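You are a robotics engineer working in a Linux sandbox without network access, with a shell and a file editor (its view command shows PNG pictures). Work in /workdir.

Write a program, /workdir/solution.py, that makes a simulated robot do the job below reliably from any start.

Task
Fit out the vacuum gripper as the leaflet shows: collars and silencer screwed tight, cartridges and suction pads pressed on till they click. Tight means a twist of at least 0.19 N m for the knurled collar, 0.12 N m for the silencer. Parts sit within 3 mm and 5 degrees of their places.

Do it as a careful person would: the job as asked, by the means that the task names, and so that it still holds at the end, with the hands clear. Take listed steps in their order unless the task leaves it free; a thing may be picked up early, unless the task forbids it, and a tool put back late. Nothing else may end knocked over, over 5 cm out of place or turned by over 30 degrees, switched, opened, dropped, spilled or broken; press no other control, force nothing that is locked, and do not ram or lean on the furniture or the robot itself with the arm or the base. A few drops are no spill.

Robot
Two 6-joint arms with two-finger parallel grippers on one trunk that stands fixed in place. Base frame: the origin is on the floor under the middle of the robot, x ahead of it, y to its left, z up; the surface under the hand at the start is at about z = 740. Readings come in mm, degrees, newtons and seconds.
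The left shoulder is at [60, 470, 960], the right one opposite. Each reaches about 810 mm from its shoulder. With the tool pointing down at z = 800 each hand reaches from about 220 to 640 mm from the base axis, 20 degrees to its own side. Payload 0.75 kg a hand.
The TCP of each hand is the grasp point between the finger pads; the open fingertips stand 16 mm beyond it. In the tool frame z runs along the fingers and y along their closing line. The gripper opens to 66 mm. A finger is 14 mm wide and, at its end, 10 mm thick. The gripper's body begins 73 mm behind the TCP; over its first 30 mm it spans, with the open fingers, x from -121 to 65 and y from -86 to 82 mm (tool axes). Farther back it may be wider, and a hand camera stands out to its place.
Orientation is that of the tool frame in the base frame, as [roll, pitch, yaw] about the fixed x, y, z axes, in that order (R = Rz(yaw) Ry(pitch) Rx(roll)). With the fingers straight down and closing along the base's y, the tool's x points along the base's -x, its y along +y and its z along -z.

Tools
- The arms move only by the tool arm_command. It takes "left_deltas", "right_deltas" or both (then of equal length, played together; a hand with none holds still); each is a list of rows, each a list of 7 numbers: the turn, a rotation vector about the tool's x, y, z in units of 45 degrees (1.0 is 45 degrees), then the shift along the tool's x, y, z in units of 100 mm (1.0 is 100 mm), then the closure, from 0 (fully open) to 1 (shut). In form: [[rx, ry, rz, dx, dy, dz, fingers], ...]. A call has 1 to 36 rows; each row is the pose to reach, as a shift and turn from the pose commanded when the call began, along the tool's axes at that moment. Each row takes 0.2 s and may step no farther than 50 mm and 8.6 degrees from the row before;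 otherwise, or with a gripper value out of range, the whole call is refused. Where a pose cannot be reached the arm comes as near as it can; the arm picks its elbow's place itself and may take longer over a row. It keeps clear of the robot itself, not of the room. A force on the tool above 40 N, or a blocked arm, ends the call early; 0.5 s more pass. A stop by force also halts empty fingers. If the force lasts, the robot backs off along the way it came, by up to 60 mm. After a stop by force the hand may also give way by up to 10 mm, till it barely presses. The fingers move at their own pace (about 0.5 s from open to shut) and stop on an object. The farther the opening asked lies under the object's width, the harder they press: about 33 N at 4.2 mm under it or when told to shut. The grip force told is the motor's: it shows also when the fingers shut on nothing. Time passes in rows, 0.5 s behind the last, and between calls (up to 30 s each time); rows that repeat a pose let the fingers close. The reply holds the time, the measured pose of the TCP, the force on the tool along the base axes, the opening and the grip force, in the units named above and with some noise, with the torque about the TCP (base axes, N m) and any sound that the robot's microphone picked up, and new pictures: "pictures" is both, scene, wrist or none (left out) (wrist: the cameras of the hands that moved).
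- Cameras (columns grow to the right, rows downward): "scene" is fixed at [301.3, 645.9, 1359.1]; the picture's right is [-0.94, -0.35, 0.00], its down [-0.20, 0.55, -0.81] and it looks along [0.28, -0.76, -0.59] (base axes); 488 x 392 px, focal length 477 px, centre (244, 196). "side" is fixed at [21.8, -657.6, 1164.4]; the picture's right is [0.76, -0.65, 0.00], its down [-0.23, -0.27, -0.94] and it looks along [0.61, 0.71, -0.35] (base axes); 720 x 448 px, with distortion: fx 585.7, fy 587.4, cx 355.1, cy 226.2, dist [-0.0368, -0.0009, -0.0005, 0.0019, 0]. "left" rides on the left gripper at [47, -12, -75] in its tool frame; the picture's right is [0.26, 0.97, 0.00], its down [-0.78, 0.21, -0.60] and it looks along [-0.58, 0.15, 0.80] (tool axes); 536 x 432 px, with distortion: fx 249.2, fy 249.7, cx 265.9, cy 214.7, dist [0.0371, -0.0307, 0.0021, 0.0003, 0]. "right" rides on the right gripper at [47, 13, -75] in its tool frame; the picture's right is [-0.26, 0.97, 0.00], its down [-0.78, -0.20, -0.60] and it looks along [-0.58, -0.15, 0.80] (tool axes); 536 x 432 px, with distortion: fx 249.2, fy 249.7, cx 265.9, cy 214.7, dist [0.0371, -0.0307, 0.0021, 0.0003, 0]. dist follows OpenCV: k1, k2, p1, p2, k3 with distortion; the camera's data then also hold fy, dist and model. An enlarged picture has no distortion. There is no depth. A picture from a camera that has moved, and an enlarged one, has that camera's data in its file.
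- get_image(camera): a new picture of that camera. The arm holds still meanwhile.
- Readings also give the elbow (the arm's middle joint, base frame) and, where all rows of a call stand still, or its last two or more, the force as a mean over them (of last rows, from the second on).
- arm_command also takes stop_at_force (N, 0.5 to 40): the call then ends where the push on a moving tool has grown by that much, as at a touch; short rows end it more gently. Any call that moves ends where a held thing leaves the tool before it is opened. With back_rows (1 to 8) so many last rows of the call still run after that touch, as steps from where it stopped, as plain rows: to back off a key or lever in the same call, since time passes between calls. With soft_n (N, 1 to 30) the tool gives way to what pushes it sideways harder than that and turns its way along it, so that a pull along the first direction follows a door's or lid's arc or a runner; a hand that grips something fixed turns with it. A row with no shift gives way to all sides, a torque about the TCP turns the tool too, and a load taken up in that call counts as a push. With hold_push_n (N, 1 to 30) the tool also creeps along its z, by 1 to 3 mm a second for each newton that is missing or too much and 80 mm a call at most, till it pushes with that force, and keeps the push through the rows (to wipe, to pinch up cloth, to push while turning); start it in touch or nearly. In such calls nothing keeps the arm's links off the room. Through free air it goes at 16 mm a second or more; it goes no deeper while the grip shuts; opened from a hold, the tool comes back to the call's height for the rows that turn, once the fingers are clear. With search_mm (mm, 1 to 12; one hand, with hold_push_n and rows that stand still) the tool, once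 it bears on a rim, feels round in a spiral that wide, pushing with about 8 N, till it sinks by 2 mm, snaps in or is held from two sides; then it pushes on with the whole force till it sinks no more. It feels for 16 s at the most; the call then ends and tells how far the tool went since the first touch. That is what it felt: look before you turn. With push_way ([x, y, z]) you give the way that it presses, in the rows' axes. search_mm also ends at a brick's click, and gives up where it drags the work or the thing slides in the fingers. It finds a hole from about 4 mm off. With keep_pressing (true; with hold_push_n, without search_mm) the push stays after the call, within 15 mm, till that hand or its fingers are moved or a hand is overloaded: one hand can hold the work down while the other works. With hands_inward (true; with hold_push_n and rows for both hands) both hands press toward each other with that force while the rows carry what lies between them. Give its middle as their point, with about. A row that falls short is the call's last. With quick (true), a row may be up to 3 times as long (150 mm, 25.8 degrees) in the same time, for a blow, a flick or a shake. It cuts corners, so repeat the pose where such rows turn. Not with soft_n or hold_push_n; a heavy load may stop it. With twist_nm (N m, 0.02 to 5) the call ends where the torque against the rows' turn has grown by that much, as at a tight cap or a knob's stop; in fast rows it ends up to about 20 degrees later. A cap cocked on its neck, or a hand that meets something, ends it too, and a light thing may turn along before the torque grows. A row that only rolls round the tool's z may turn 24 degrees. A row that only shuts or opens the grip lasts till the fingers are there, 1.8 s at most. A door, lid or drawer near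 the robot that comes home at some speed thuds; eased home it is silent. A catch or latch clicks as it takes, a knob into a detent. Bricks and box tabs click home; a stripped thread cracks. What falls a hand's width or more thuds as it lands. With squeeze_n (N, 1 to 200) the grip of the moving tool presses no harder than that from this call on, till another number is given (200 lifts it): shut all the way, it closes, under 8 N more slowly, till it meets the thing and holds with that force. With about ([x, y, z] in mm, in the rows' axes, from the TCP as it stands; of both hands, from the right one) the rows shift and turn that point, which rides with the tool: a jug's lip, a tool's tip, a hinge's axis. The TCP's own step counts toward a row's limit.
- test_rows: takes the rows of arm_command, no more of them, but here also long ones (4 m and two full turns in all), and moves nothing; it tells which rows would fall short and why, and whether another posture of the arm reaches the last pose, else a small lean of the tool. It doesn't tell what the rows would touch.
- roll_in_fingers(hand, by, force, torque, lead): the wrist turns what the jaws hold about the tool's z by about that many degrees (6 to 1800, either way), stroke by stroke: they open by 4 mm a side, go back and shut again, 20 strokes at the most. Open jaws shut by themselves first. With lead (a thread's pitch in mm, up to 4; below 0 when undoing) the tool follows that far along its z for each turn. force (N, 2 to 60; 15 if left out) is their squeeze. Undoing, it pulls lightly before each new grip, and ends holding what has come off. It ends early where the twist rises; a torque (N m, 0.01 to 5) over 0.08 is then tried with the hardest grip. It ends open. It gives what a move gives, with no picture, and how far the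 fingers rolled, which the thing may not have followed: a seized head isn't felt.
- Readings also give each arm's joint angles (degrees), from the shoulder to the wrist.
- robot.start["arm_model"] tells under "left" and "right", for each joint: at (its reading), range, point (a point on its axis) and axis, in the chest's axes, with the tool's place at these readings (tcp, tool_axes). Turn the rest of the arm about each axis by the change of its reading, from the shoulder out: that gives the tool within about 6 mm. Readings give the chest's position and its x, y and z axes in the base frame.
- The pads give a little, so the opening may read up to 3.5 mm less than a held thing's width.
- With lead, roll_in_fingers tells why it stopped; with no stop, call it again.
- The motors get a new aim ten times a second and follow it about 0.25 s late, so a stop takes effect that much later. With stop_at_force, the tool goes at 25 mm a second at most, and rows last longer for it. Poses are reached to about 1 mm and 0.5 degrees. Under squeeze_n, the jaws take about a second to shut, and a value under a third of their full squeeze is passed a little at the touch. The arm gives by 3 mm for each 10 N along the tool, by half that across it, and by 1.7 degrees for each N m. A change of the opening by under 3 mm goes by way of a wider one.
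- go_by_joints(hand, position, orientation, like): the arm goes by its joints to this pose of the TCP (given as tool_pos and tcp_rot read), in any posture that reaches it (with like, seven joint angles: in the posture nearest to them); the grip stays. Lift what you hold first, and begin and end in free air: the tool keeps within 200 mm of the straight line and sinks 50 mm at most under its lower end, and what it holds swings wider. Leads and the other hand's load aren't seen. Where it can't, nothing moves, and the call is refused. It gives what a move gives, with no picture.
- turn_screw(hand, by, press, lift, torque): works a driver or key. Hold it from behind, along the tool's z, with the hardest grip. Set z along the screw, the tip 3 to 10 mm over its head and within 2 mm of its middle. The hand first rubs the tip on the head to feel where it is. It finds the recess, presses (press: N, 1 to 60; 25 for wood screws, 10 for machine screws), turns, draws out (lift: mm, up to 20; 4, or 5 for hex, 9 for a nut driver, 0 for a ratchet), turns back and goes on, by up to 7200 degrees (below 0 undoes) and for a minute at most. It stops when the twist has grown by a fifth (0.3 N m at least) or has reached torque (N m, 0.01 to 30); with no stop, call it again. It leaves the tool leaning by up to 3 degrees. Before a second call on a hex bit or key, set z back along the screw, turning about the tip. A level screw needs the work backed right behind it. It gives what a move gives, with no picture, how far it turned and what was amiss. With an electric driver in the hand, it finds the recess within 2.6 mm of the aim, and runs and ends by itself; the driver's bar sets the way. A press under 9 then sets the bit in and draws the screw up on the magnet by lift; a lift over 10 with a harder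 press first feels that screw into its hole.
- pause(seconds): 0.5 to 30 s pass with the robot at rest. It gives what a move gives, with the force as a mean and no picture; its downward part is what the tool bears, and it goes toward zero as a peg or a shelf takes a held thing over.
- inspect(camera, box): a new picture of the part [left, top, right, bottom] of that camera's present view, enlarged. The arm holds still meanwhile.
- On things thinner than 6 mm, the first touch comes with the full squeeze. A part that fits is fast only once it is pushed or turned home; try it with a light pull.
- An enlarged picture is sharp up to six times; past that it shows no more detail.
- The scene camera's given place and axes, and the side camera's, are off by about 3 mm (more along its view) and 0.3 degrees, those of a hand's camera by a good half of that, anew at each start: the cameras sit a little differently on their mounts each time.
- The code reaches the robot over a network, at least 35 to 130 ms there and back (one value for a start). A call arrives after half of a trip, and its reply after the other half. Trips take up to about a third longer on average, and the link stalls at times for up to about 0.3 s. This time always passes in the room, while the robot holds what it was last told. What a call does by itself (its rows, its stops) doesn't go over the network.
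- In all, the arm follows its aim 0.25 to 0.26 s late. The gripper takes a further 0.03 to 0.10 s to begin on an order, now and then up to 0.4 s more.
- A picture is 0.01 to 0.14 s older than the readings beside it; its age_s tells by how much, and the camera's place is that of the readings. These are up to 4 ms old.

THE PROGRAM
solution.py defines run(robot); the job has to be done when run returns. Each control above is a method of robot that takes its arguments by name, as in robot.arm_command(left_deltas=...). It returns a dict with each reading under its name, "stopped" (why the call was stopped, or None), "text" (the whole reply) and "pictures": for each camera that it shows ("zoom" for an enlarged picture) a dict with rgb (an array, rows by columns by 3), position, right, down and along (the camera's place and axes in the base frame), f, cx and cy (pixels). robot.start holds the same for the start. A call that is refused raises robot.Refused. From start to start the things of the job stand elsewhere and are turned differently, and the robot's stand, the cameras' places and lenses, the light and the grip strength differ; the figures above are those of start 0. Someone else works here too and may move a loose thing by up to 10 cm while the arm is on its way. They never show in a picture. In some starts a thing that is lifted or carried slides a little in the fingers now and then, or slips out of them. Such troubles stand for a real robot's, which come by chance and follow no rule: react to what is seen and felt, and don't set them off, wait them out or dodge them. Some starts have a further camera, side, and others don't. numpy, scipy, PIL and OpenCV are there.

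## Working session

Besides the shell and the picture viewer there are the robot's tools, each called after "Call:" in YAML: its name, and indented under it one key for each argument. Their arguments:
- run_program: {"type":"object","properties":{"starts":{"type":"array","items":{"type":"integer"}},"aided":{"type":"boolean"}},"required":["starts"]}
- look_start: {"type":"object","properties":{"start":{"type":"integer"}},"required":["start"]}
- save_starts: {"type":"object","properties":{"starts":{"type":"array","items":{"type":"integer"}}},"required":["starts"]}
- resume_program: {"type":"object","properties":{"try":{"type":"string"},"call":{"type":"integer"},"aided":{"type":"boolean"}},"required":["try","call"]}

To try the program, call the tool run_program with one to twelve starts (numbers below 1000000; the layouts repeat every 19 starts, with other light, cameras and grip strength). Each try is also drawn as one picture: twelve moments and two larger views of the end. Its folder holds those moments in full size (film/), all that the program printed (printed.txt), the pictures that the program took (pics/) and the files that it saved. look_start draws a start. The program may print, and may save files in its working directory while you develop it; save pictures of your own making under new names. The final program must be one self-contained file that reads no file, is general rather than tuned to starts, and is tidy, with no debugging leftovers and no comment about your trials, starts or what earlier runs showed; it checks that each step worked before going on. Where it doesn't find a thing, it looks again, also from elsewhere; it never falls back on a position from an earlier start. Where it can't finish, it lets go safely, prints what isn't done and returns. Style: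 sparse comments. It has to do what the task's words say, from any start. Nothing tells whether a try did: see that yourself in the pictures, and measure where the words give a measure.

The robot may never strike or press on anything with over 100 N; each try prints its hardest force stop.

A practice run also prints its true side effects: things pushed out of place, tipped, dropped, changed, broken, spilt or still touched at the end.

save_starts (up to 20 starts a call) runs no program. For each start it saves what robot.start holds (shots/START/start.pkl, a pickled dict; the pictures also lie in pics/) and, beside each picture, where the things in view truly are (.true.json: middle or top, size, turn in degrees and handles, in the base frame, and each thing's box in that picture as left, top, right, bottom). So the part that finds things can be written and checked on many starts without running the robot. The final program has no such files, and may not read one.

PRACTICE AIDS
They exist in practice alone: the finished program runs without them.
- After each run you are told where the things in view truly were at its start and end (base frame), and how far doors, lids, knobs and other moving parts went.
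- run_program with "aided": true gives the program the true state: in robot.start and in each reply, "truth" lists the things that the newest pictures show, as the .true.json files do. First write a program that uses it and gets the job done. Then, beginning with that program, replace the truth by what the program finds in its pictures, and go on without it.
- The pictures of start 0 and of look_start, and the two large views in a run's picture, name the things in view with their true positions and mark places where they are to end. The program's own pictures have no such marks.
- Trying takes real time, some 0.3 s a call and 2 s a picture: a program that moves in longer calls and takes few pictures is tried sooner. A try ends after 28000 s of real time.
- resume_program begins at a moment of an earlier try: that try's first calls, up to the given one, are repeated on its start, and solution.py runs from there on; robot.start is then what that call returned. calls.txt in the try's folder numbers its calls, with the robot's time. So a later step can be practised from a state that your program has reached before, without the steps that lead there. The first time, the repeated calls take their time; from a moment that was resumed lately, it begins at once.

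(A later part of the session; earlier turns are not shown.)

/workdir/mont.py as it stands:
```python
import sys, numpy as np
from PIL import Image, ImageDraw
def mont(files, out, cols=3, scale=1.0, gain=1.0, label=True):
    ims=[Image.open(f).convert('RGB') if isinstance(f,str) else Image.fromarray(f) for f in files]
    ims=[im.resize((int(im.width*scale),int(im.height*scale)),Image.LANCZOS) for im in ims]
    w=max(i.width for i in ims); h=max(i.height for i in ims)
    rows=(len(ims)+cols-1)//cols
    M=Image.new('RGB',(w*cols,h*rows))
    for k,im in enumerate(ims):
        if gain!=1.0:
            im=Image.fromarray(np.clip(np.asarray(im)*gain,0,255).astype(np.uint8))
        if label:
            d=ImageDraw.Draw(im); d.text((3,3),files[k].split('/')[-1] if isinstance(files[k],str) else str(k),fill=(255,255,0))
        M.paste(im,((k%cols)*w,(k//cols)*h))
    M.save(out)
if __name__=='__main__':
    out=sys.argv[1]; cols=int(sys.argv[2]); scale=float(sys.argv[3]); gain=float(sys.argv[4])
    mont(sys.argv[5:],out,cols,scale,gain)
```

View /workdir/v/a.png

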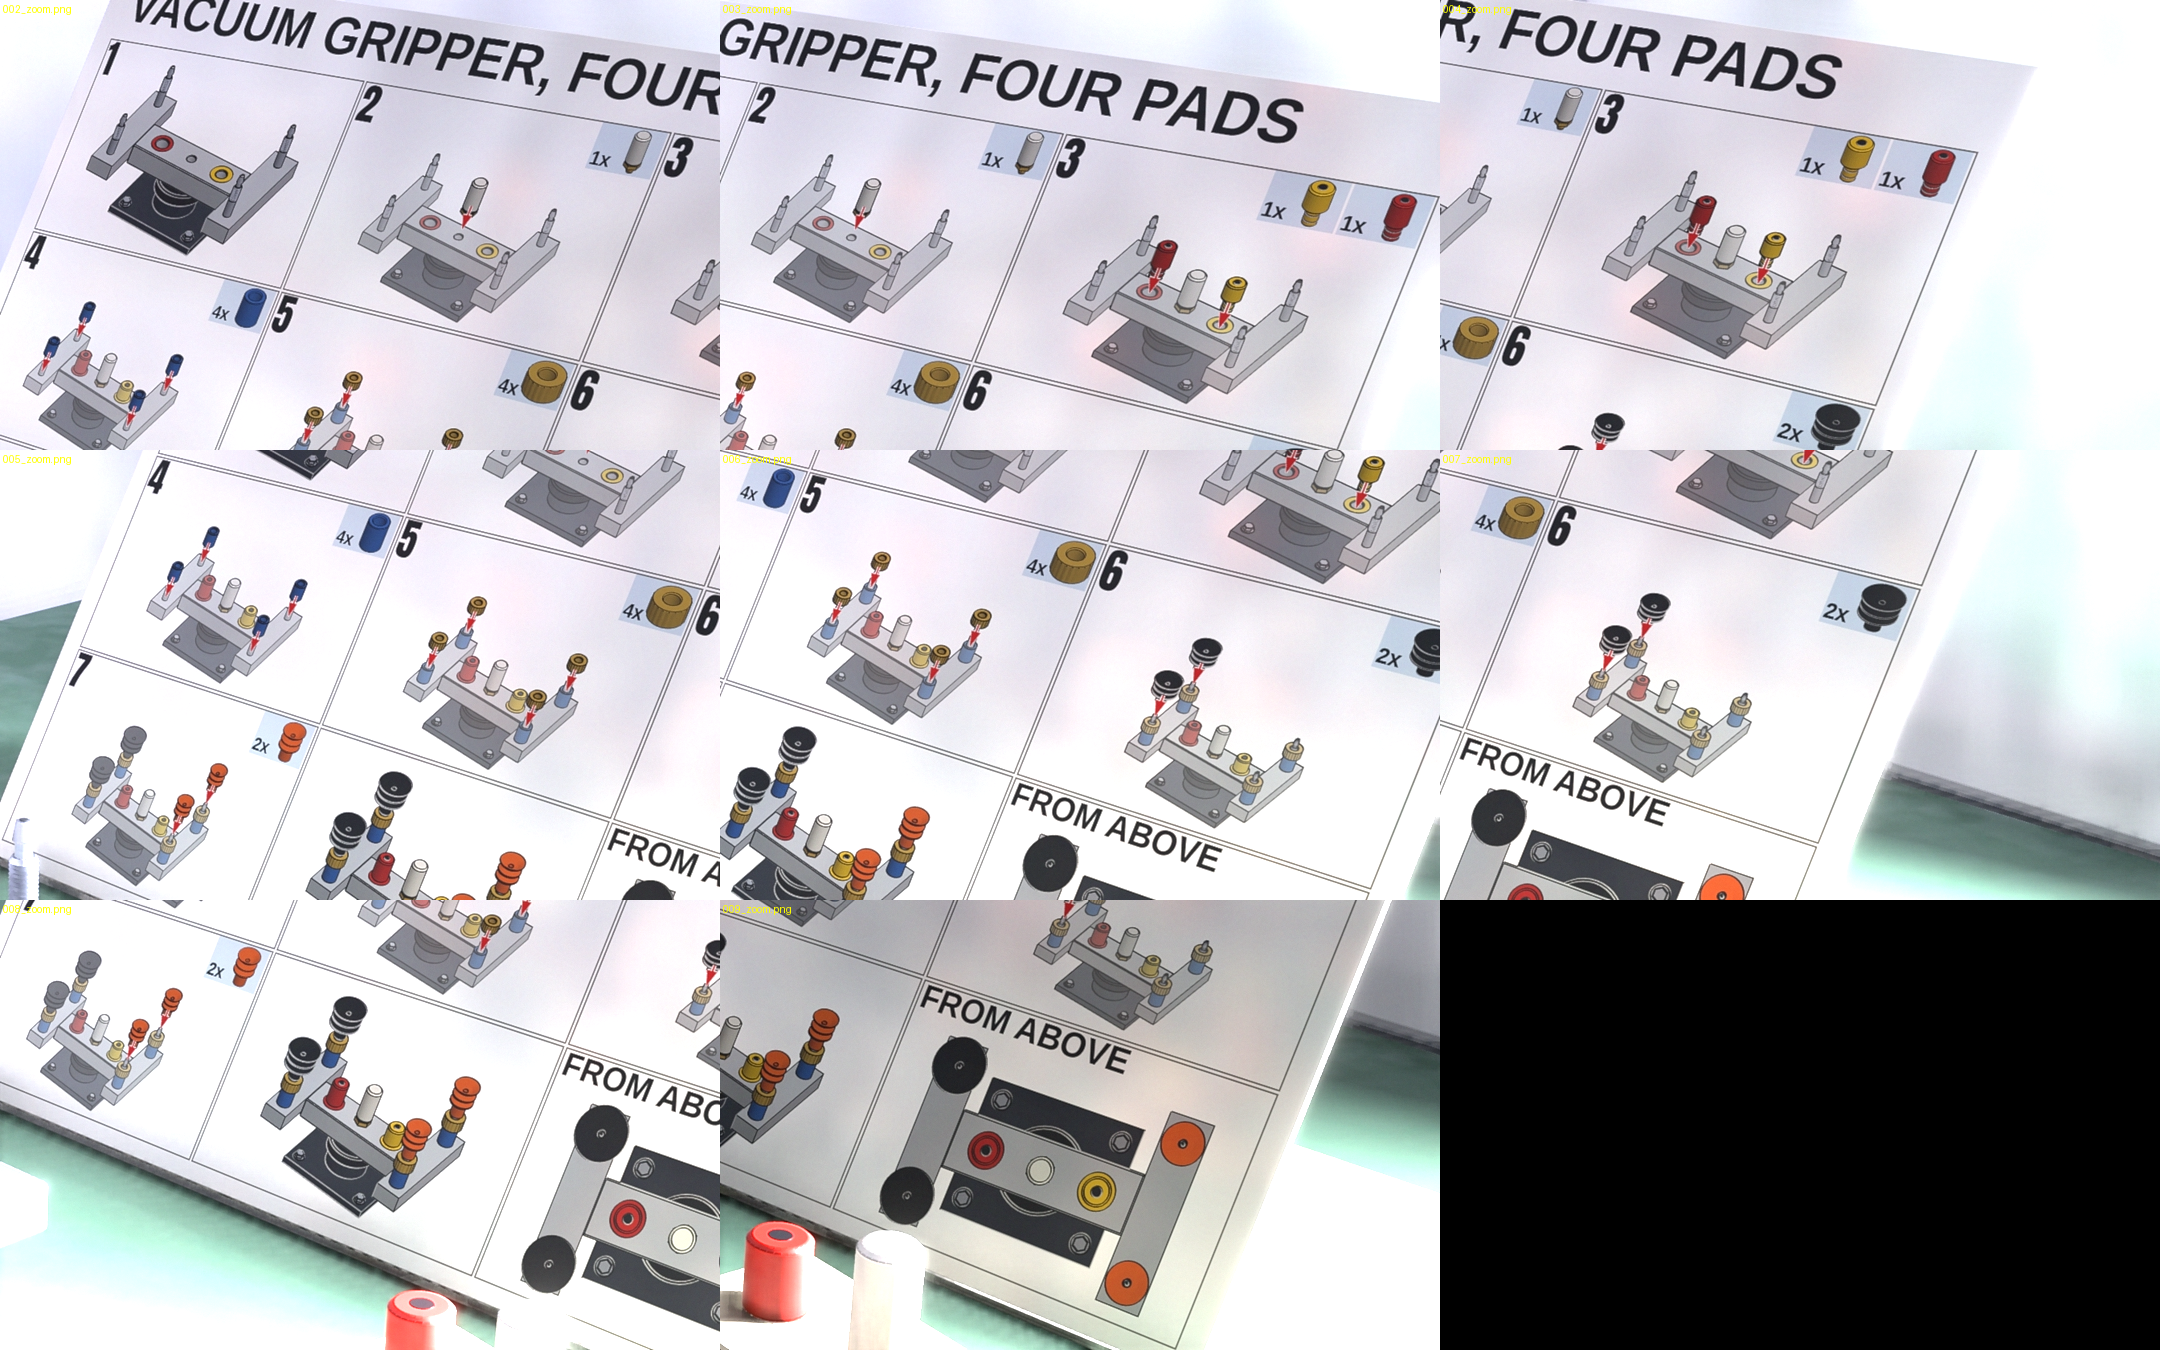

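View /workdir/v/b.png

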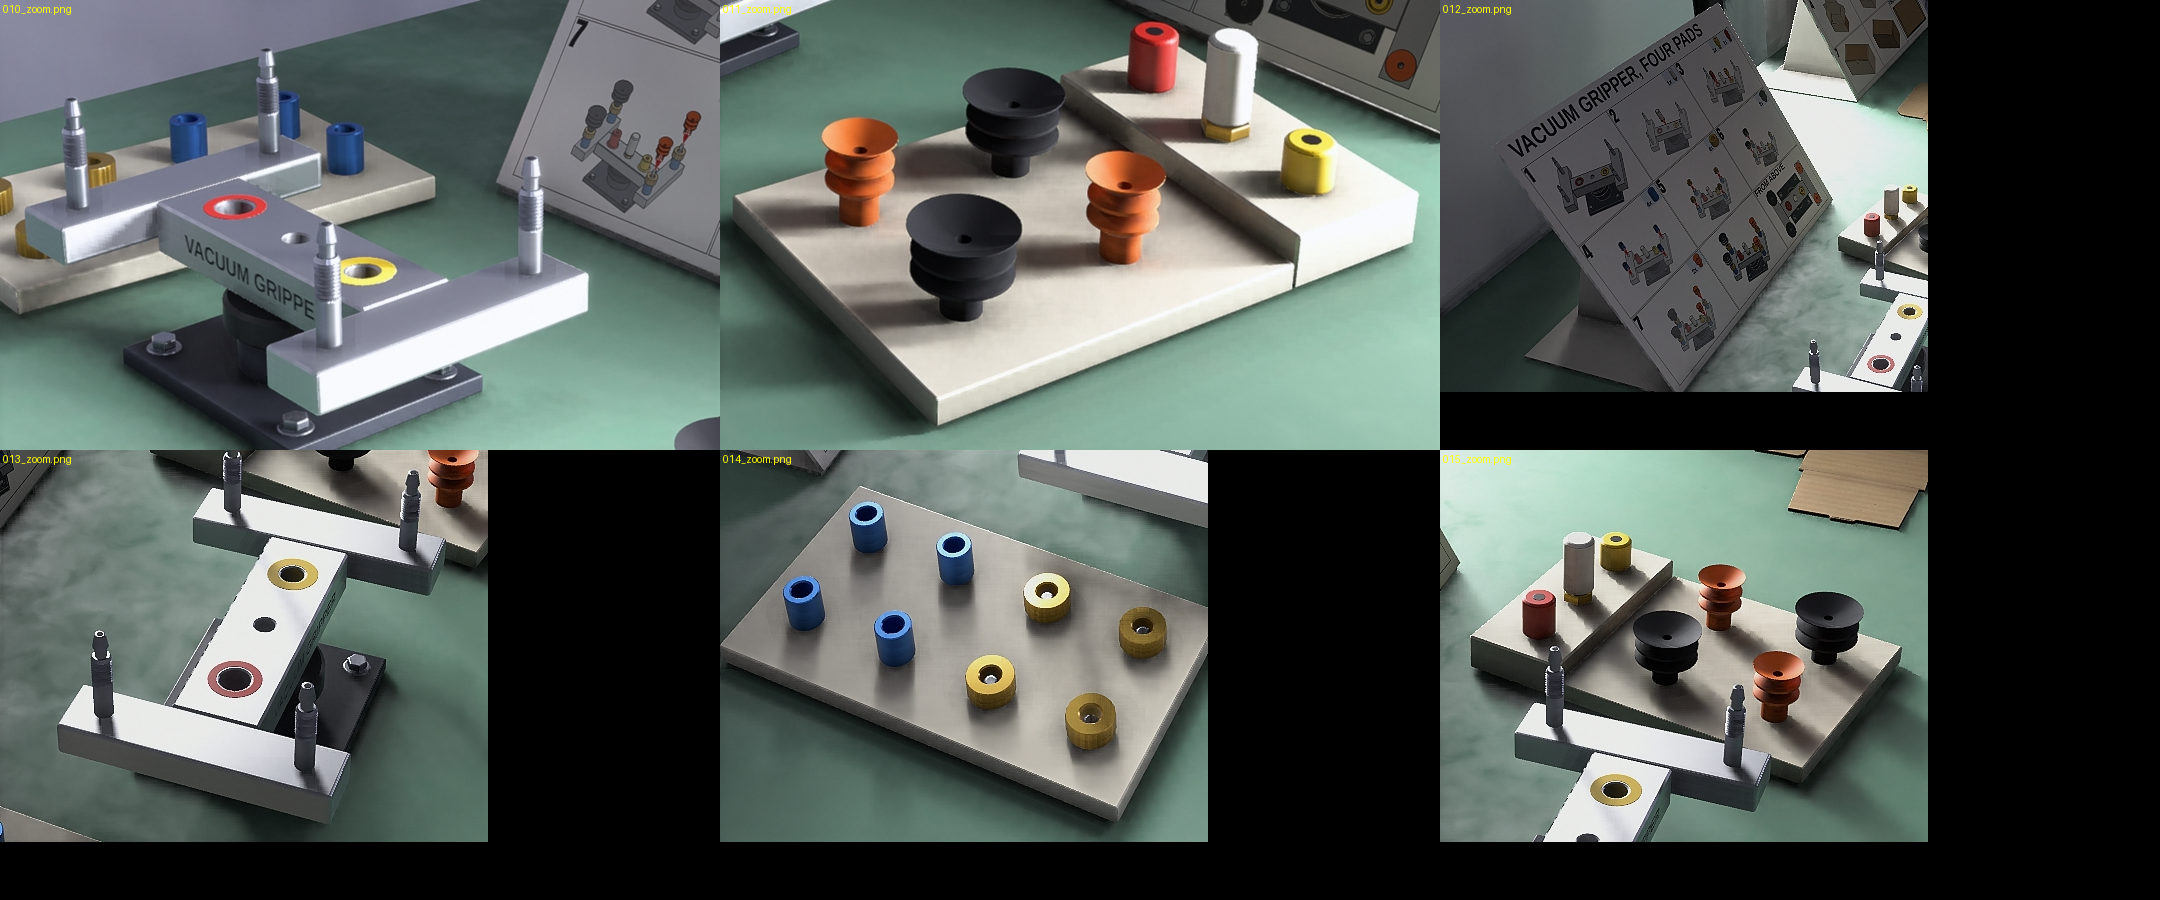

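```bash
cd /workdir; python3 - <<'EOF'
import pickle, json, glob, numpy as np
from mont import mont
ims=[]
for s in range(19):
    st=pickle.load(open(f'shots/{s}/start.pkl','rb'))
    print(s, list(st['pictures']), st['left_tool_pos'], st['right_tool_pos'], st['chest position'], st['chest axes'][0], {k:(p['rgb'].shape, round(p['f']), np.round(p['position']).tolist()) for k,p in st['pictures'].items() if k in('scene','side')}, st['pictures']['left']['f'], st['pictures']['left']['rgb'].shape)
    ims.append(st['pictures']['scene']['rgb'])
mont(ims[:12],'v/a.png',4); mont(ims[12:],'v/b.png',4)
for s in range(19):
    T={}
    for f in glob.glob(f'shots/{s}/pics/*.true.json'):
        for t in json.load(open(f))['things']:
            T[(t['name'],tuple(t['centre']))]=t
    print(s, len(T), '; '.join(f"{k[0].split()[0][:4]} {[int(v) for v in k[1]]}" for k in sorted(T)), sorted(set((T[k]['yaw']) for k in T)))
EOF
```

```text
0 ['scene', 'right', 'left', 'side'] [312.1, 166.5, 1097.2] [337.9, -99.3, 1044.5] [-0.0, 0.0, 959.9] [1.0, 0.0, 0.0] {'scene': ((392, 488, 3), 477, [301.0, 646.0, 1359.0]), 'side': ((448, 720, 3), 586, [22.0, -658.0, 1164.0])} 249.2 (432, 536, 3)
1 ['scene', 'right', 'left', 'side'] [307.1, 175.5, 1068.9] [323.4, -139.7, 1022.9] [0.1, 1.1, 960.6] [1.0, 0.0, 0.0] {'scene': ((392, 488, 3), 435, [451.0, -117.0, 1782.0]), 'side': ((448, 720, 3), 586, [111.0, 740.0, 1230.0])} 249.2 (432, 536, 3)
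2 ['scene', 'right', 'left', 'side'] [309.8, 167.8, 1101.1] [343.2, -696.5, 1057.3] [-0.0, 0.8, 960.6] [1.0, 0.0, 0.0] {'scene': ((392, 488, 3), 538, [241.0, -303.0, 1912.0]), 'side': ((448, 720, 3), 489, [347.0, 770.0, 1176.0])} 249.2 (432, 536, 3)
3 ['scene', 'right', 'left', 'side'] [364.6, 203.1, 1041.6] [344.9, -692.0, 997.2] [0.1, 0.6, 960.0] [1.0, 0.0004, 0.0] {'scene': ((392, 488, 3), 538, [270.0, -235.0, 1908.0]), 'side': ((448, 720, 3), 586, [256.0, 1024.0, 1462.0])} 249.2 (432, 536, 3)
4 ['scene', 'right', 'left', 'side'] [346.0, 69.9, 1000.5] [360.3, -211.1, 1036.0] [-0.3, 0.2, 959.7] [1.0, 0.0004, 0.0] {'scene': ((392, 488, 3), 446, [530.0, -214.0, 1803.0]), 'side': ((448, 720, 3), 586, [-2.0, -822.0, 1239.0])} 249.2 (432, 536, 3)
5 ['scene', 'right', 'left', 'side'] [263.5, 117.6, 1071.6] [327.9, -712.5, 1030.1] [-0.3, 0.3, 959.9] [1.0, 0.0, 0.0] {'scene': ((392, 488, 3), 538, [119.0, -199.0, 1883.0]), 'side': ((448, 720, 3), 497, [256.0, 701.0, 1201.0])} 249.2 (432, 536, 3)
6 ['scene', 'right', 'left', 'side'] [320.5, 720.4, 991.0] [329.9, -126.2, 1052.9] [0.5, 0.2, 961.5] [1.0, 0.0004, 0.0] {'scene': ((392, 488, 3), 520, [210.0, 394.0, 1903.0]), 'side': ((448, 720, 3), 586, [515.0, 1198.0, 1160.0])} 249.2 (432, 536, 3)
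7 ['scene', 'right', 'left', 'side'] [334.7, 111.1, 1044.9] [303.5, -179.9, 1108.5] [1.3, 0.2, 960.2] [1.0, 0.0004, 0.0] {'scene': ((392, 488, 3), 458, [549.0, -244.0, 1708.0]), 'side': ((448, 720, 3), 563, [-186.0, 418.0, 1270.0])} 249.2 (432, 536, 3)
8 ['scene', 'right', 'left', 'side'] [318.6, 153.0, 1044.3] [276.1, -80.8, 1068.1] [-0.8, -0.5, 960.2] [1.0, 0.0, 0.0] {'scene': ((392, 488, 3), 443, [349.0, 118.0, 1751.0]), 'side': ((448, 720, 3), 491, [164.0, -698.0, 1239.0])} 249.2 (432, 536, 3)
9 ['scene', 'right', 'left', 'side'] [355.6, 218.9, 1074.1] [336.8, -102.8, 999.2] [0.4, 0.5, 959.8] [1.0, 0.0, 0.0] {'scene': ((392, 488, 3), 471, [569.0, -625.0, 1525.0]), 'side': ((448, 720, 3), 586, [128.0, -1064.0, 1347.0])} 249.2 (432, 536, 3)
10 ['scene', 'right', 'left', 'side'] [305.1, 180.2, 1111.1] [337.0, -704.8, 1044.4] [-0.2, -1.1, 959.1] [1.0, 0.0, 0.0] {'scene': ((392, 488, 3), 473, [252.0, -180.0, 1915.0]), 'side': ((448, 720, 3), 492, [273.0, 730.0, 1239.0])} 249.2 (432, 536, 3)
11 ['scene', 'right', 'left', 'side'] [311.1, 729.8, 990.5] [378.4, -174.0, 999.6] [0.3, -0.0, 959.2] [1.0, 0.0, 0.0] {'scene': ((392, 488, 3), 538, [370.0, 322.0, 1938.0]), 'side': ((448, 720, 3), 586, [-16.0, 1089.0, 1202.0])} 249.2 (432, 536, 3)
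12 ['scene', 'right', 'left', 'side'] [392.8, 316.4, 1072.4] [283.9, -52.8, 1067.5] [-0.0, -0.9, 959.8] [1.0, 0.0, 0.0] {'scene': ((392, 488, 3), 538, [182.0, -96.0, 1783.0]), 'side': ((448, 720, 3), 586, [24.0, 1223.0, 1187.0])} 249.2 (432, 536, 3)
13 ['scene', 'right', 'left', 'side'] [305.2, 180.1, 1070.1] [334.6, -108.5, 1049.5] [0.6, -0.2, 959.6] [1.0, 0.0004, 0.0] {'scene': ((392, 488, 3), 457, [588.0, -44.0, 1774.0]), 'side': ((448, 720, 3), 586, [20.0, 1038.0, 1165.0])} 249.2 (432, 536, 3)
14 ['scene', 'right', 'left', 'side'] [294.4, 746.5, 1059.1] [338.5, -97.9, 1033.5] [0.9, -0.3, 959.0] [1.0, 0.0, 0.0] {'scene': ((392, 488, 3), 538, [209.0, 348.0, 1898.0]), 'side': ((448, 720, 3), 512, [404.0, -689.0, 1256.0])} 249.2 (432, 536, 3)
15 ['scene', 'right', 'left', 'side'] [287.1, 27.7, 1049.3] [299.9, -186.0, 1120.4] [-0.5, 0.3, 960.9] [1.0, 0.0004, 0.0] {'scene': ((392, 488, 3), 471, [598.0, -185.0, 1803.0]), 'side': ((448, 720, 3), 586, [363.0, 684.0, 1282.0])} 249.2 (432, 536, 3)
16 ['scene', 'right', 'left', 'side'] [316.3, 159.6, 1048.8] [357.7, -675.0, 989.0] [-0.3, 0.1, 960.0] [1.0, 0.0, 0.0] {'scene': ((392, 488, 3), 502, [351.0, -215.0, 1936.0]), 'side': ((448, 720, 3), 586, [-265.0, 426.0, 1208.0])} 249.2 (432, 536, 3)
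17 ['scene', 'right', 'left', 'side'] [302.5, 183.0, 1111.3] [417.1, -763.6, 990.9] [-0.9, 0.9, 960.1] [1.0, 0.0, 0.0] {'scene': ((392, 488, 3), 538, [258.0, -234.0, 1928.0]), 'side': ((448, 720, 3), 482, [378.0, 697.0, 1236.0])} 249.2 (432, 536, 3)
18 ['scene', 'right', 'left', 'side'] [413.5, 219.9, 998.5] [338.8, -701.4, 1060.9] [-0.0, 1.3, 959.5] [1.0, 0.0, 0.0] {'scene': ((392, 488, 3), 538, [129.0, -222.0, 1898.0]), 'side': ((448, 720, 3), 534, [615.0, 840.0, 1148.0])} 249.2 (432, 536, 3)
0 16 ejec [621, -206, 771]; filt [602, -300, 768]; knur [482, 181, 760]; knur [486, 241, 760]; knur [538, 177, 760]; knur [542, 237, 760]; larg [450, -257, 772]; larg [536, -201, 772]; pad [533, -237, 753]; sile [612, -253, 784]; smal [464, -186, 772]; smal [522, -272, 772]; spac [594, 173, 765]; spac [598, 233, 765]; spac [649, 169, 765]; spac [654, 229, 765] [-101.0, 79.0, 86.0]
1 16 ejec [575, -75, 771]; filt [591, -169, 768]; knur [417, 189, 760]; knur [449, 240, 760]; knur [465, 159, 760]; knur [497, 210, 760]; larg [434, -185, 772]; larg [494, -101, 772]; pad [504, -136, 753]; sile [583, -122, 784]; smal [421, -114, 772]; smal [507, -172, 772]; spac [512, 129, 765]; spac [544, 180, 765]; spac [560, 100, 765]; spac [592, 151, 765] [-80.0, 58.0, 100.0]Traceback (most recent call last):
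  File "<stdin>", line 14, in <module>
  File "<stdin>", line 14, in <genexpr>
KeyError: 'yaw'
```

View /workdir/v/a.png

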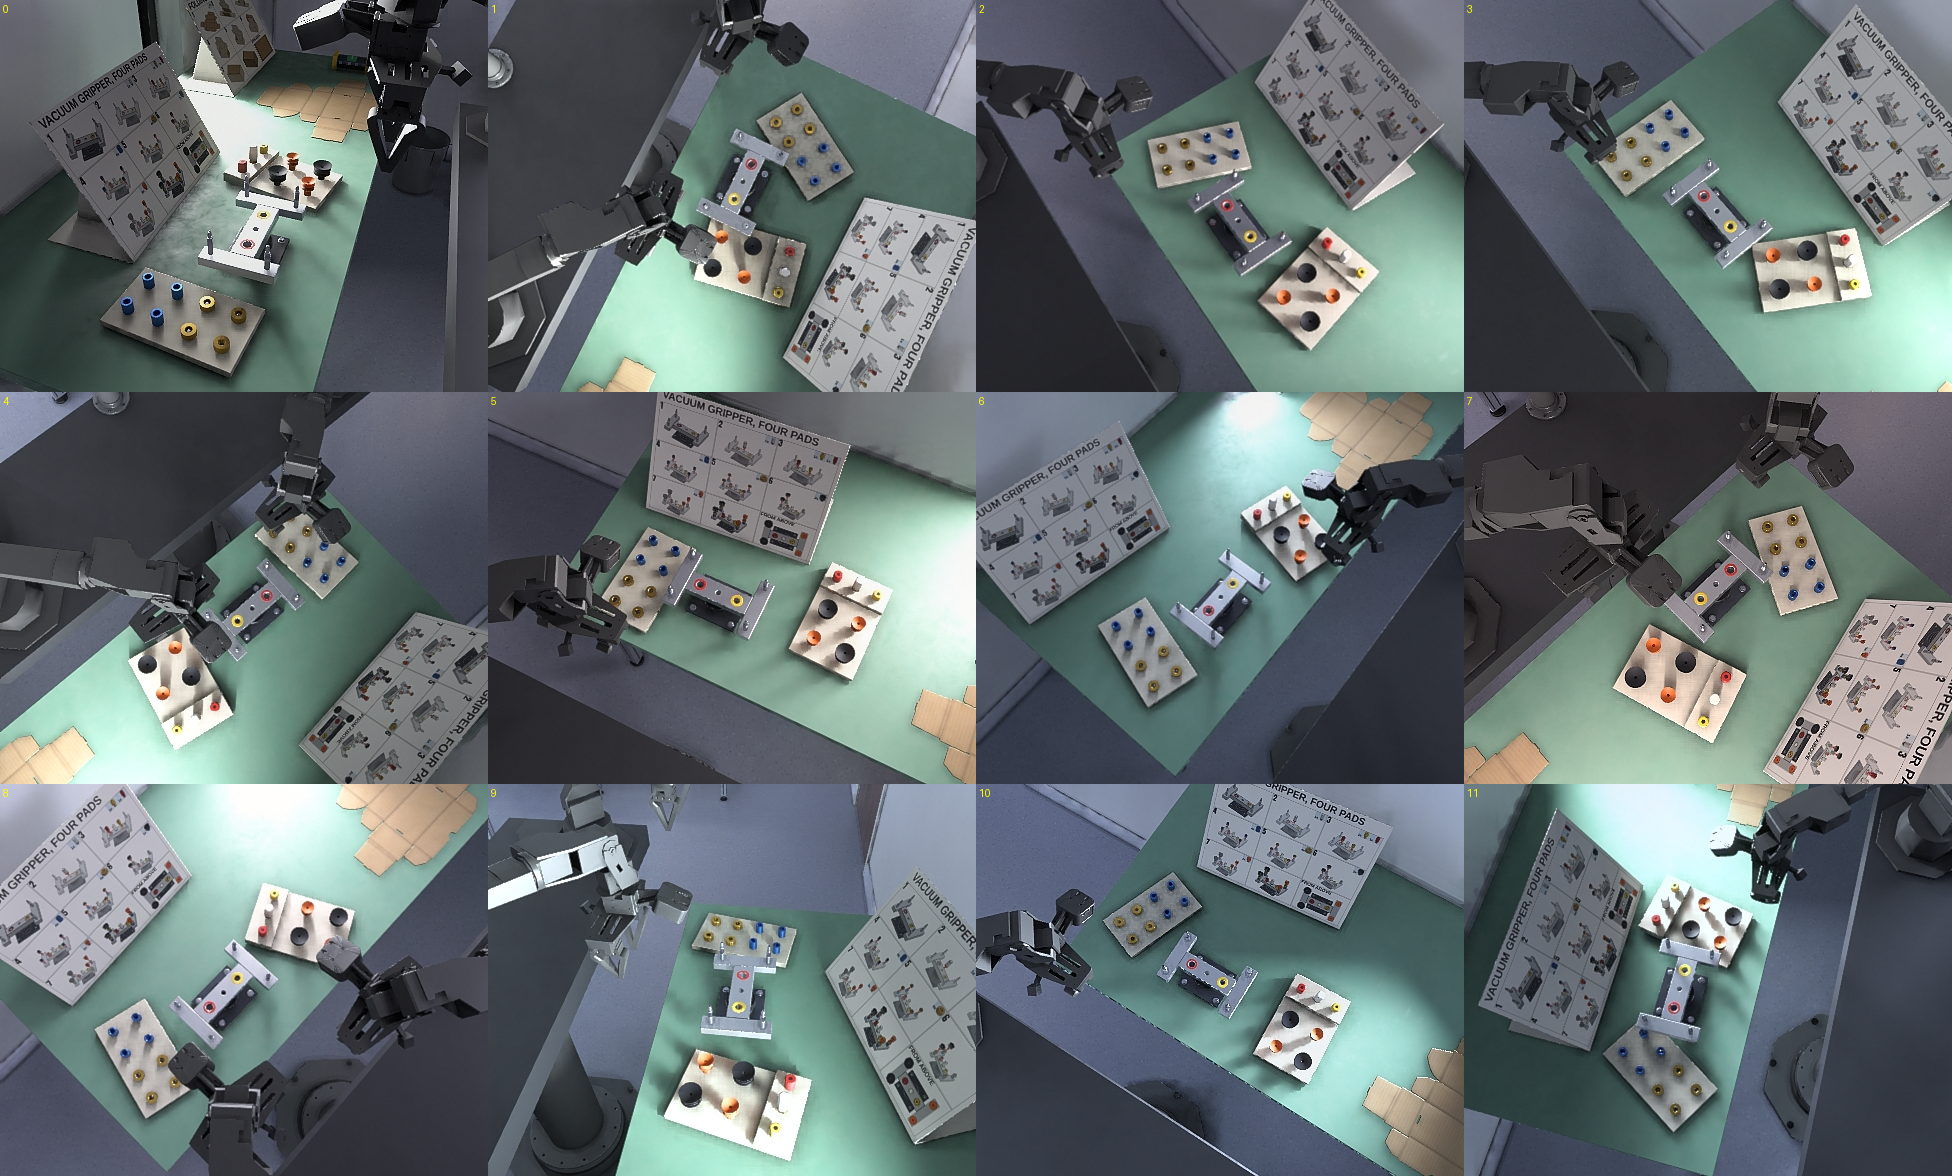

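View /workdir/v/b.png

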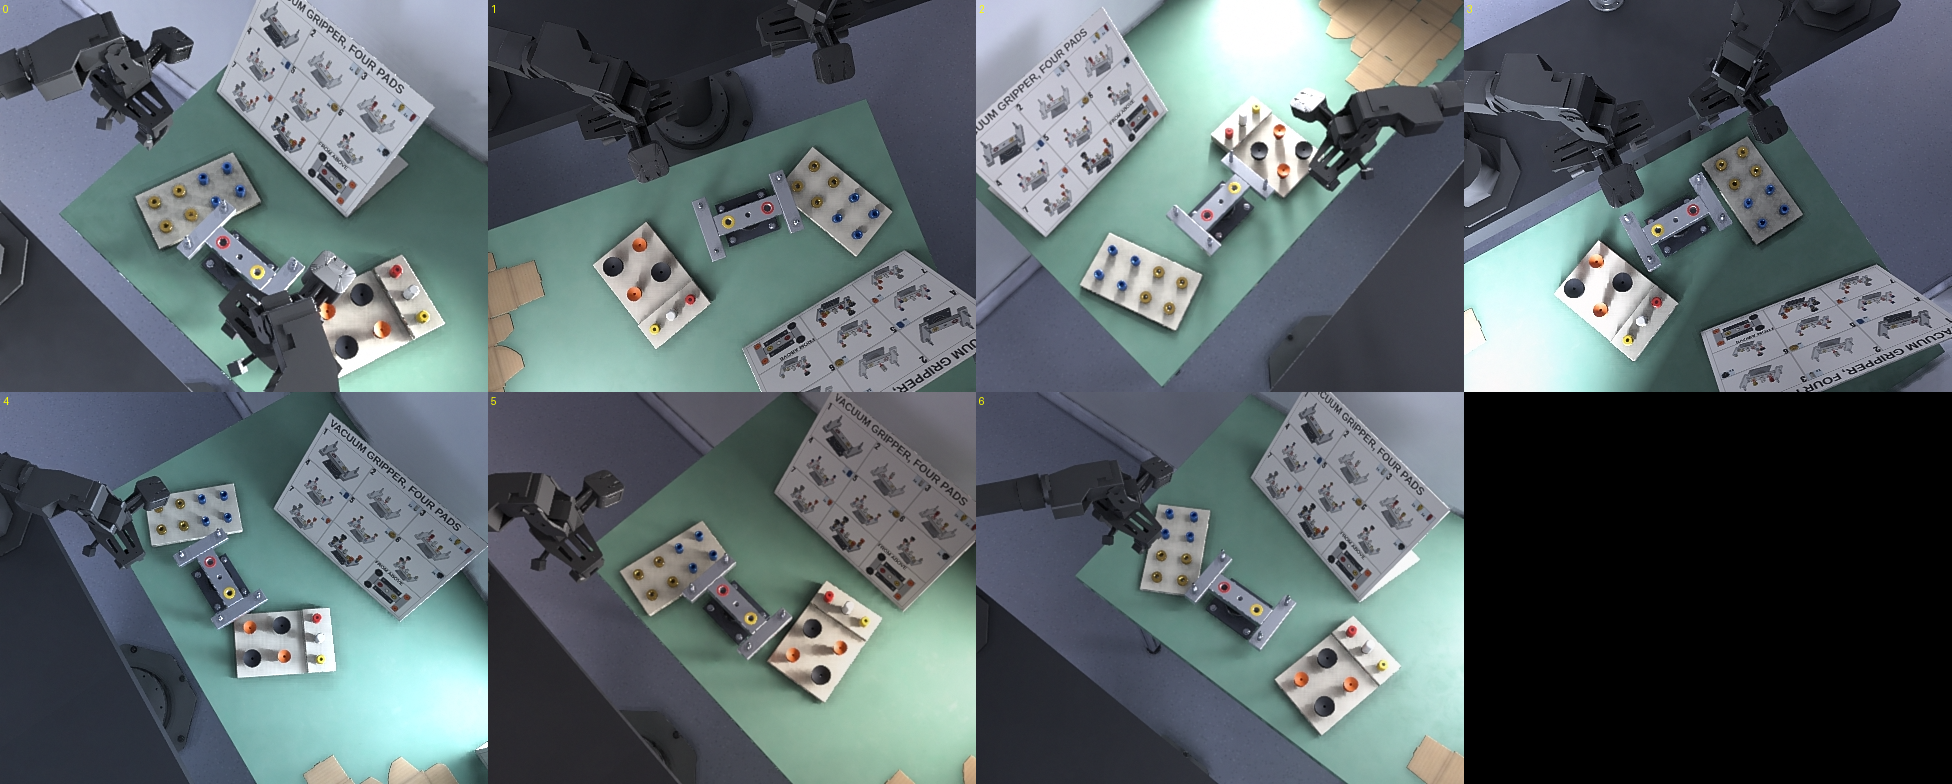

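```bash
cd /workdir; python3 - <<'EOF'
import pickle, json, glob, numpy as np
from mont import mont
names=set()
for s in range(19):
    T={}
    for f in glob.glob(f'shots/{s}/pics/*.true.json'):
        for t in json.load(open(f))['things']:
            T[(t['name'],tuple(t.get('centre',t.get('top',[0,0,0]))))]=t
    for k in T:
        if k[0] not in names:
            names.add(k[0]); print('NEW',T[k])
    print(s, len(T), '; '.join(f"{k[0].split()[0][:4]} {[int(v) for v in k[1]]}" for k in sorted(T) if k[0][:4] in('ejec','filt','pad ','knur','spac')), sorted(set((T[k].get('yaw',0)) for k in T)))
ims=[pickle.load(open(f'shots/{s}/start.pkl','rb'))['pictures']['side']['rgb'] for s in range(19)]
mont(ims[1:19],'v/a.png',4,0.68)
EOF
```

```text
NEW {'name': 'spacer sleeve', 'centre': [654.0, 229.0, 765.0], 'size': [19.0, 19.0, 22.0], 'yaw': 86.0, 'tilt': 0, 'foot_top_z': [754.0, 776.0], 'box': [243, 233, 252, 246]}
NEW {'name': 'knurled collar', 'centre': [542.0, 237.0, 760.0], 'size': [25.0, 25.0, 12.0], 'yaw': 86.0, 'tilt': 0, 'foot_top_z': [754.0, 766.0], 'box': [260, 194, 272, 208]}
NEW {'name': 'large suction pad', 'centre': [536.0, -201.0, 772.0], 'size': [42.0, 42.0, 36.0], 'yaw': 79.0, 'tilt': 0, 'foot_top_z': [754.0, 790.0], 'box': [-11, 120, 26, 143]}
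NEW {'name': 'small suction pad', 'centre': [522.0, -272.0, 772.0], 'size': [30.0, 30.0, 36.0], 'yaw': 79.0, 'tilt': 0, 'foot_top_z': [754.0, 790.0], 'box': [-24, 105, -19, 114]}
NEW {'name': 'silencer', 'centre': [612.0, -253.0, 784.0], 'size': [21.0, 21.0, 52.0], 'yaw': 79.0, 'tilt': 0, 'foot_top_z': [758.0, 810.0]}
NEW {'name': 'ejector cartridge', 'centre': [621.0, -206.0, 771.0], 'size': [21.0, 21.0, 42.0], 'yaw': 79.0, 'tilt': 0, 'foot_top_z': [750.0, 792.0]}
NEW {'name': 'filter cartridge', 'centre': [602.0, -300.0, 768.0], 'size': [21.0, 21.0, 36.0], 'yaw': 79.0, 'tilt': 0, 'foot_top_z': [750.0, 786.0]}
NEW {'name': 'pad board', 'centre': [533.0, -237.0, 753.0], 'size': [150.0, 230.0, 26.0], 'yaw': -101.0, 'tilt': 0, 'foot_top_z': [740.0, 766.0], 'box': [-26, 35, 55, 144]}
0 16 ejec [621, -206, 771]; filt [602, -300, 768]; knur [482, 181, 760]; knur [486, 241, 760]; knur [538, 177, 760]; knur [542, 237, 760]; pad [533, -237, 753]; spac [594, 173, 765]; spac [598, 233, 765]; spac [649, 169, 765]; spac [654, 229, 765] [-101.0, 79.0, 86.0]
1 16 ejec [575, -75, 771]; filt [591, -169, 768]; knur [417, 189, 760]; knur [449, 240, 760]; knur [465, 159, 760]; knur [497, 210, 760]; pad [504, -136, 753]; spac [512, 129, 765]; spac [544, 180, 765]; spac [560, 100, 765]; spac [592, 151, 765] [-80.0, 58.0, 100.0]
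NEW {'name': 'brown mailer front wall', 'centre': [405.0, -670.0, 741.0], 'moves': 'turns', 'axis': [0.0, 1.0, 0.0], 'pivot': [435.0, -670.0, 741.0], 'now': 0.0, 'shut_open': [90.0, 0.0]}
2 16 ejec [647, -127, 771]; filt [666, -221, 768]; knur [455, 234, 760]; knur [476, 290, 760]; knur [507, 214, 760]; knur [529, 270, 760]; spac [560, 194, 765]; spac [581, 250, 765]; spac [612, 174, 765]; spac [633, 230, 765] [0, 69.0, 101.0]
3 16 ejec [685, -198, 771]; filt [635, -280, 768]; knur [415, 225, 760]; knur [416, 285, 760]; knur [471, 225, 760]; knur [472, 285, 760]; spac [527, 224, 765]; spac [528, 284, 765]; spac [583, 224, 765]; spac [584, 284, 765] [0, 59.0, 89.0]
NEW {'name': 'sleeve board', 'centre': [379.0, 127.0, 750.0], 'size': [130.0, 230.0, 21.0], 'yaw': -86.0, 'tilt': 0, 'foot_top_z': [740.0, 761.0], 'box': [245, -18, 401, 200]}
4 16 ejec [520, -286, 771]; filt [503, -380, 768]; knur [293, 151, 760]; knur [297, 91, 760]; knur [349, 155, 760]; knur [353, 95, 760]; spac [405, 159, 765]; spac [409, 99, 765]; spac [460, 163, 765]; spac [464, 103, 765] [-86.0, 80.0, 94.0]
5 16 ejec [669, -199, 771]; filt [666, -295, 768]; knur [406, 168, 760]; knur [408, 228, 760]; knur [462, 167, 760]; knur [464, 226, 760]; spac [518, 165, 765]; spac [520, 225, 765]; spac [574, 163, 765]; spac [576, 223, 765] [0, 88.0]
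6 16 ejec [590, -224, 771]; filt [565, -317, 768]; knur [483, 210, 760]; knur [500, 267, 760]; knur [537, 194, 760]; knur [554, 251, 760]; pad [501, -249, 753]; spac [590, 178, 765]; spac [608, 235, 765]; spac [644, 162, 765]; spac [661, 219, 765] [-105.0, 73.0, 75.0]
7 16 ejec [505, -149, 771]; filt [534, -241, 768]; knur [339, 159, 760]; knur [368, 212, 760]; knur [388, 132, 760]; knur [417, 184, 760]; spac [437, 105, 765]; spac [466, 157, 765]; spac [486, 78, 765]; spac [515, 130, 765] [-119.0, 61.0, 107.0]
8 16 ejec [548, -148, 771]; filt [590, -235, 768]; knur [457, 231, 760]; knur [472, 289, 760]; knur [511, 217, 760]; knur [526, 275, 760]; spac [566, 204, 765]; spac [580, 262, 765]; spac [620, 190, 765]; spac [635, 248, 765] [-104.0, 76.0, 116.0]
9 16 ejec [618, -168, 771]; filt [596, -262, 768]; knur [411, 226, 760]; knur [421, 286, 760]; knur [466, 217, 760]; knur [476, 276, 760]; pad [529, -197, 753]; spac [521, 207, 765]; spac [531, 266, 765]; spac [576, 197, 765]; spac [586, 256, 765] [-103.0, 77.0, 80.0]
10 16 ejec [604, -195, 771]; filt [607, -291, 768]; knur [497, 240, 760]; knur [518, 296, 760]; knur [549, 221, 760]; knur [570, 277, 760]; spac [602, 201, 765]; spac [623, 257, 765]; spac [654, 182, 765]; spac [675, 238, 765] [0, 70.0, 92.0]
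11 16 ejec [610, -133, 771]; filt [592, -227, 768]; knur [420, 216, 760]; knur [451, 267, 760]; knur [468, 187, 760]; knur [499, 238, 760]; pad [523, -165, 753]; spac [515, 157, 765]; spac [547, 208, 765]; spac [563, 128, 765]; spac [594, 179, 765] [-101.0, 58.0, 79.0]
12 16 ejec [596, -116, 771]; filt [559, -205, 768]; knur [367, 284, 760]; knur [388, 340, 760]; knur [420, 264, 760]; knur [441, 320, 760]; spac [472, 244, 765]; spac [493, 301, 765]; spac [525, 225, 765]; spac [546, 281, 765] [-111.0, 67.0, 69.0]
13 16 ejec [636, -154, 771]; filt [669, -245, 768]; knur [453, 201, 760]; knur [483, 149, 760]; knur [502, 229, 760]; knur [532, 177, 760]; spac [550, 257, 765]; spac [580, 205, 765]; spac [599, 285, 765]; spac [629, 233, 765] [-60.0, 110.0, 120.0]
14 16 ejec [621, -128, 771]; filt [620, -224, 768]; knur [437, 258, 760]; knur [455, 201, 760]; knur [490, 275, 760]; knur [509, 218, 760]; pad [541, -176, 753]; spac [543, 293, 765]; spac [562, 236, 765]; spac [596, 310, 765]; spac [615, 253, 765] [-90.0, 90.0, 108.0]
15 16 ejec [491, -250, 771]; filt [527, -339, 768]; knur [287, 90, 760]; knur [289, 30, 760]; knur [343, 92, 760]; knur [345, 32, 760]; spac [399, 94, 765]; spac [401, 34, 765]; spac [455, 96, 765]; spac [457, 36, 765] [-88.0, 92.0, 112.0]
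NEW {'name': 'brown mailer right front ear', 'centre': [357.0, -725.0, 741.0], 'handles': [[360.0, -739.0, 741.0]], 'moves': 'turns', 'axis': [-1.0, 0.0, 0.0], 'pivot': [354.0, -705.0, 741.0], 'now': -0.0, 'shut_open': [90.0, 0.0]}
16 16 ejec [606, -129, 771]; filt [561, -214, 768]; knur [403, 262, 760]; knur [425, 318, 760]; knur [455, 241, 760]; knur [477, 297, 760]; spac [508, 221, 765]; spac [529, 277, 765]; spac [560, 201, 765]; spac [582, 257, 765] [0, 62.0, 69.0]
17 16 ejec [677, -103, 771]; filt [694, -198, 768]; knur [395, 178, 760]; knur [404, 237, 760]; knur [450, 169, 760]; knur [460, 229, 760]; spac [506, 161, 765]; spac [515, 220, 765]; spac [561, 152, 765]; spac [570, 211, 765] [0, 81.0, 100.0]
18 16 ejec [604, -214, 771]; filt [581, -307, 768]; knur [450, 215, 760]; knur [480, 162, 760]; knur [499, 242, 760]; knur [528, 190, 760]; spac [548, 270, 765]; spac [577, 218, 765]; spac [596, 297, 765]; spac [626, 245, 765] [-60.0, 76.0, 120.0]
```

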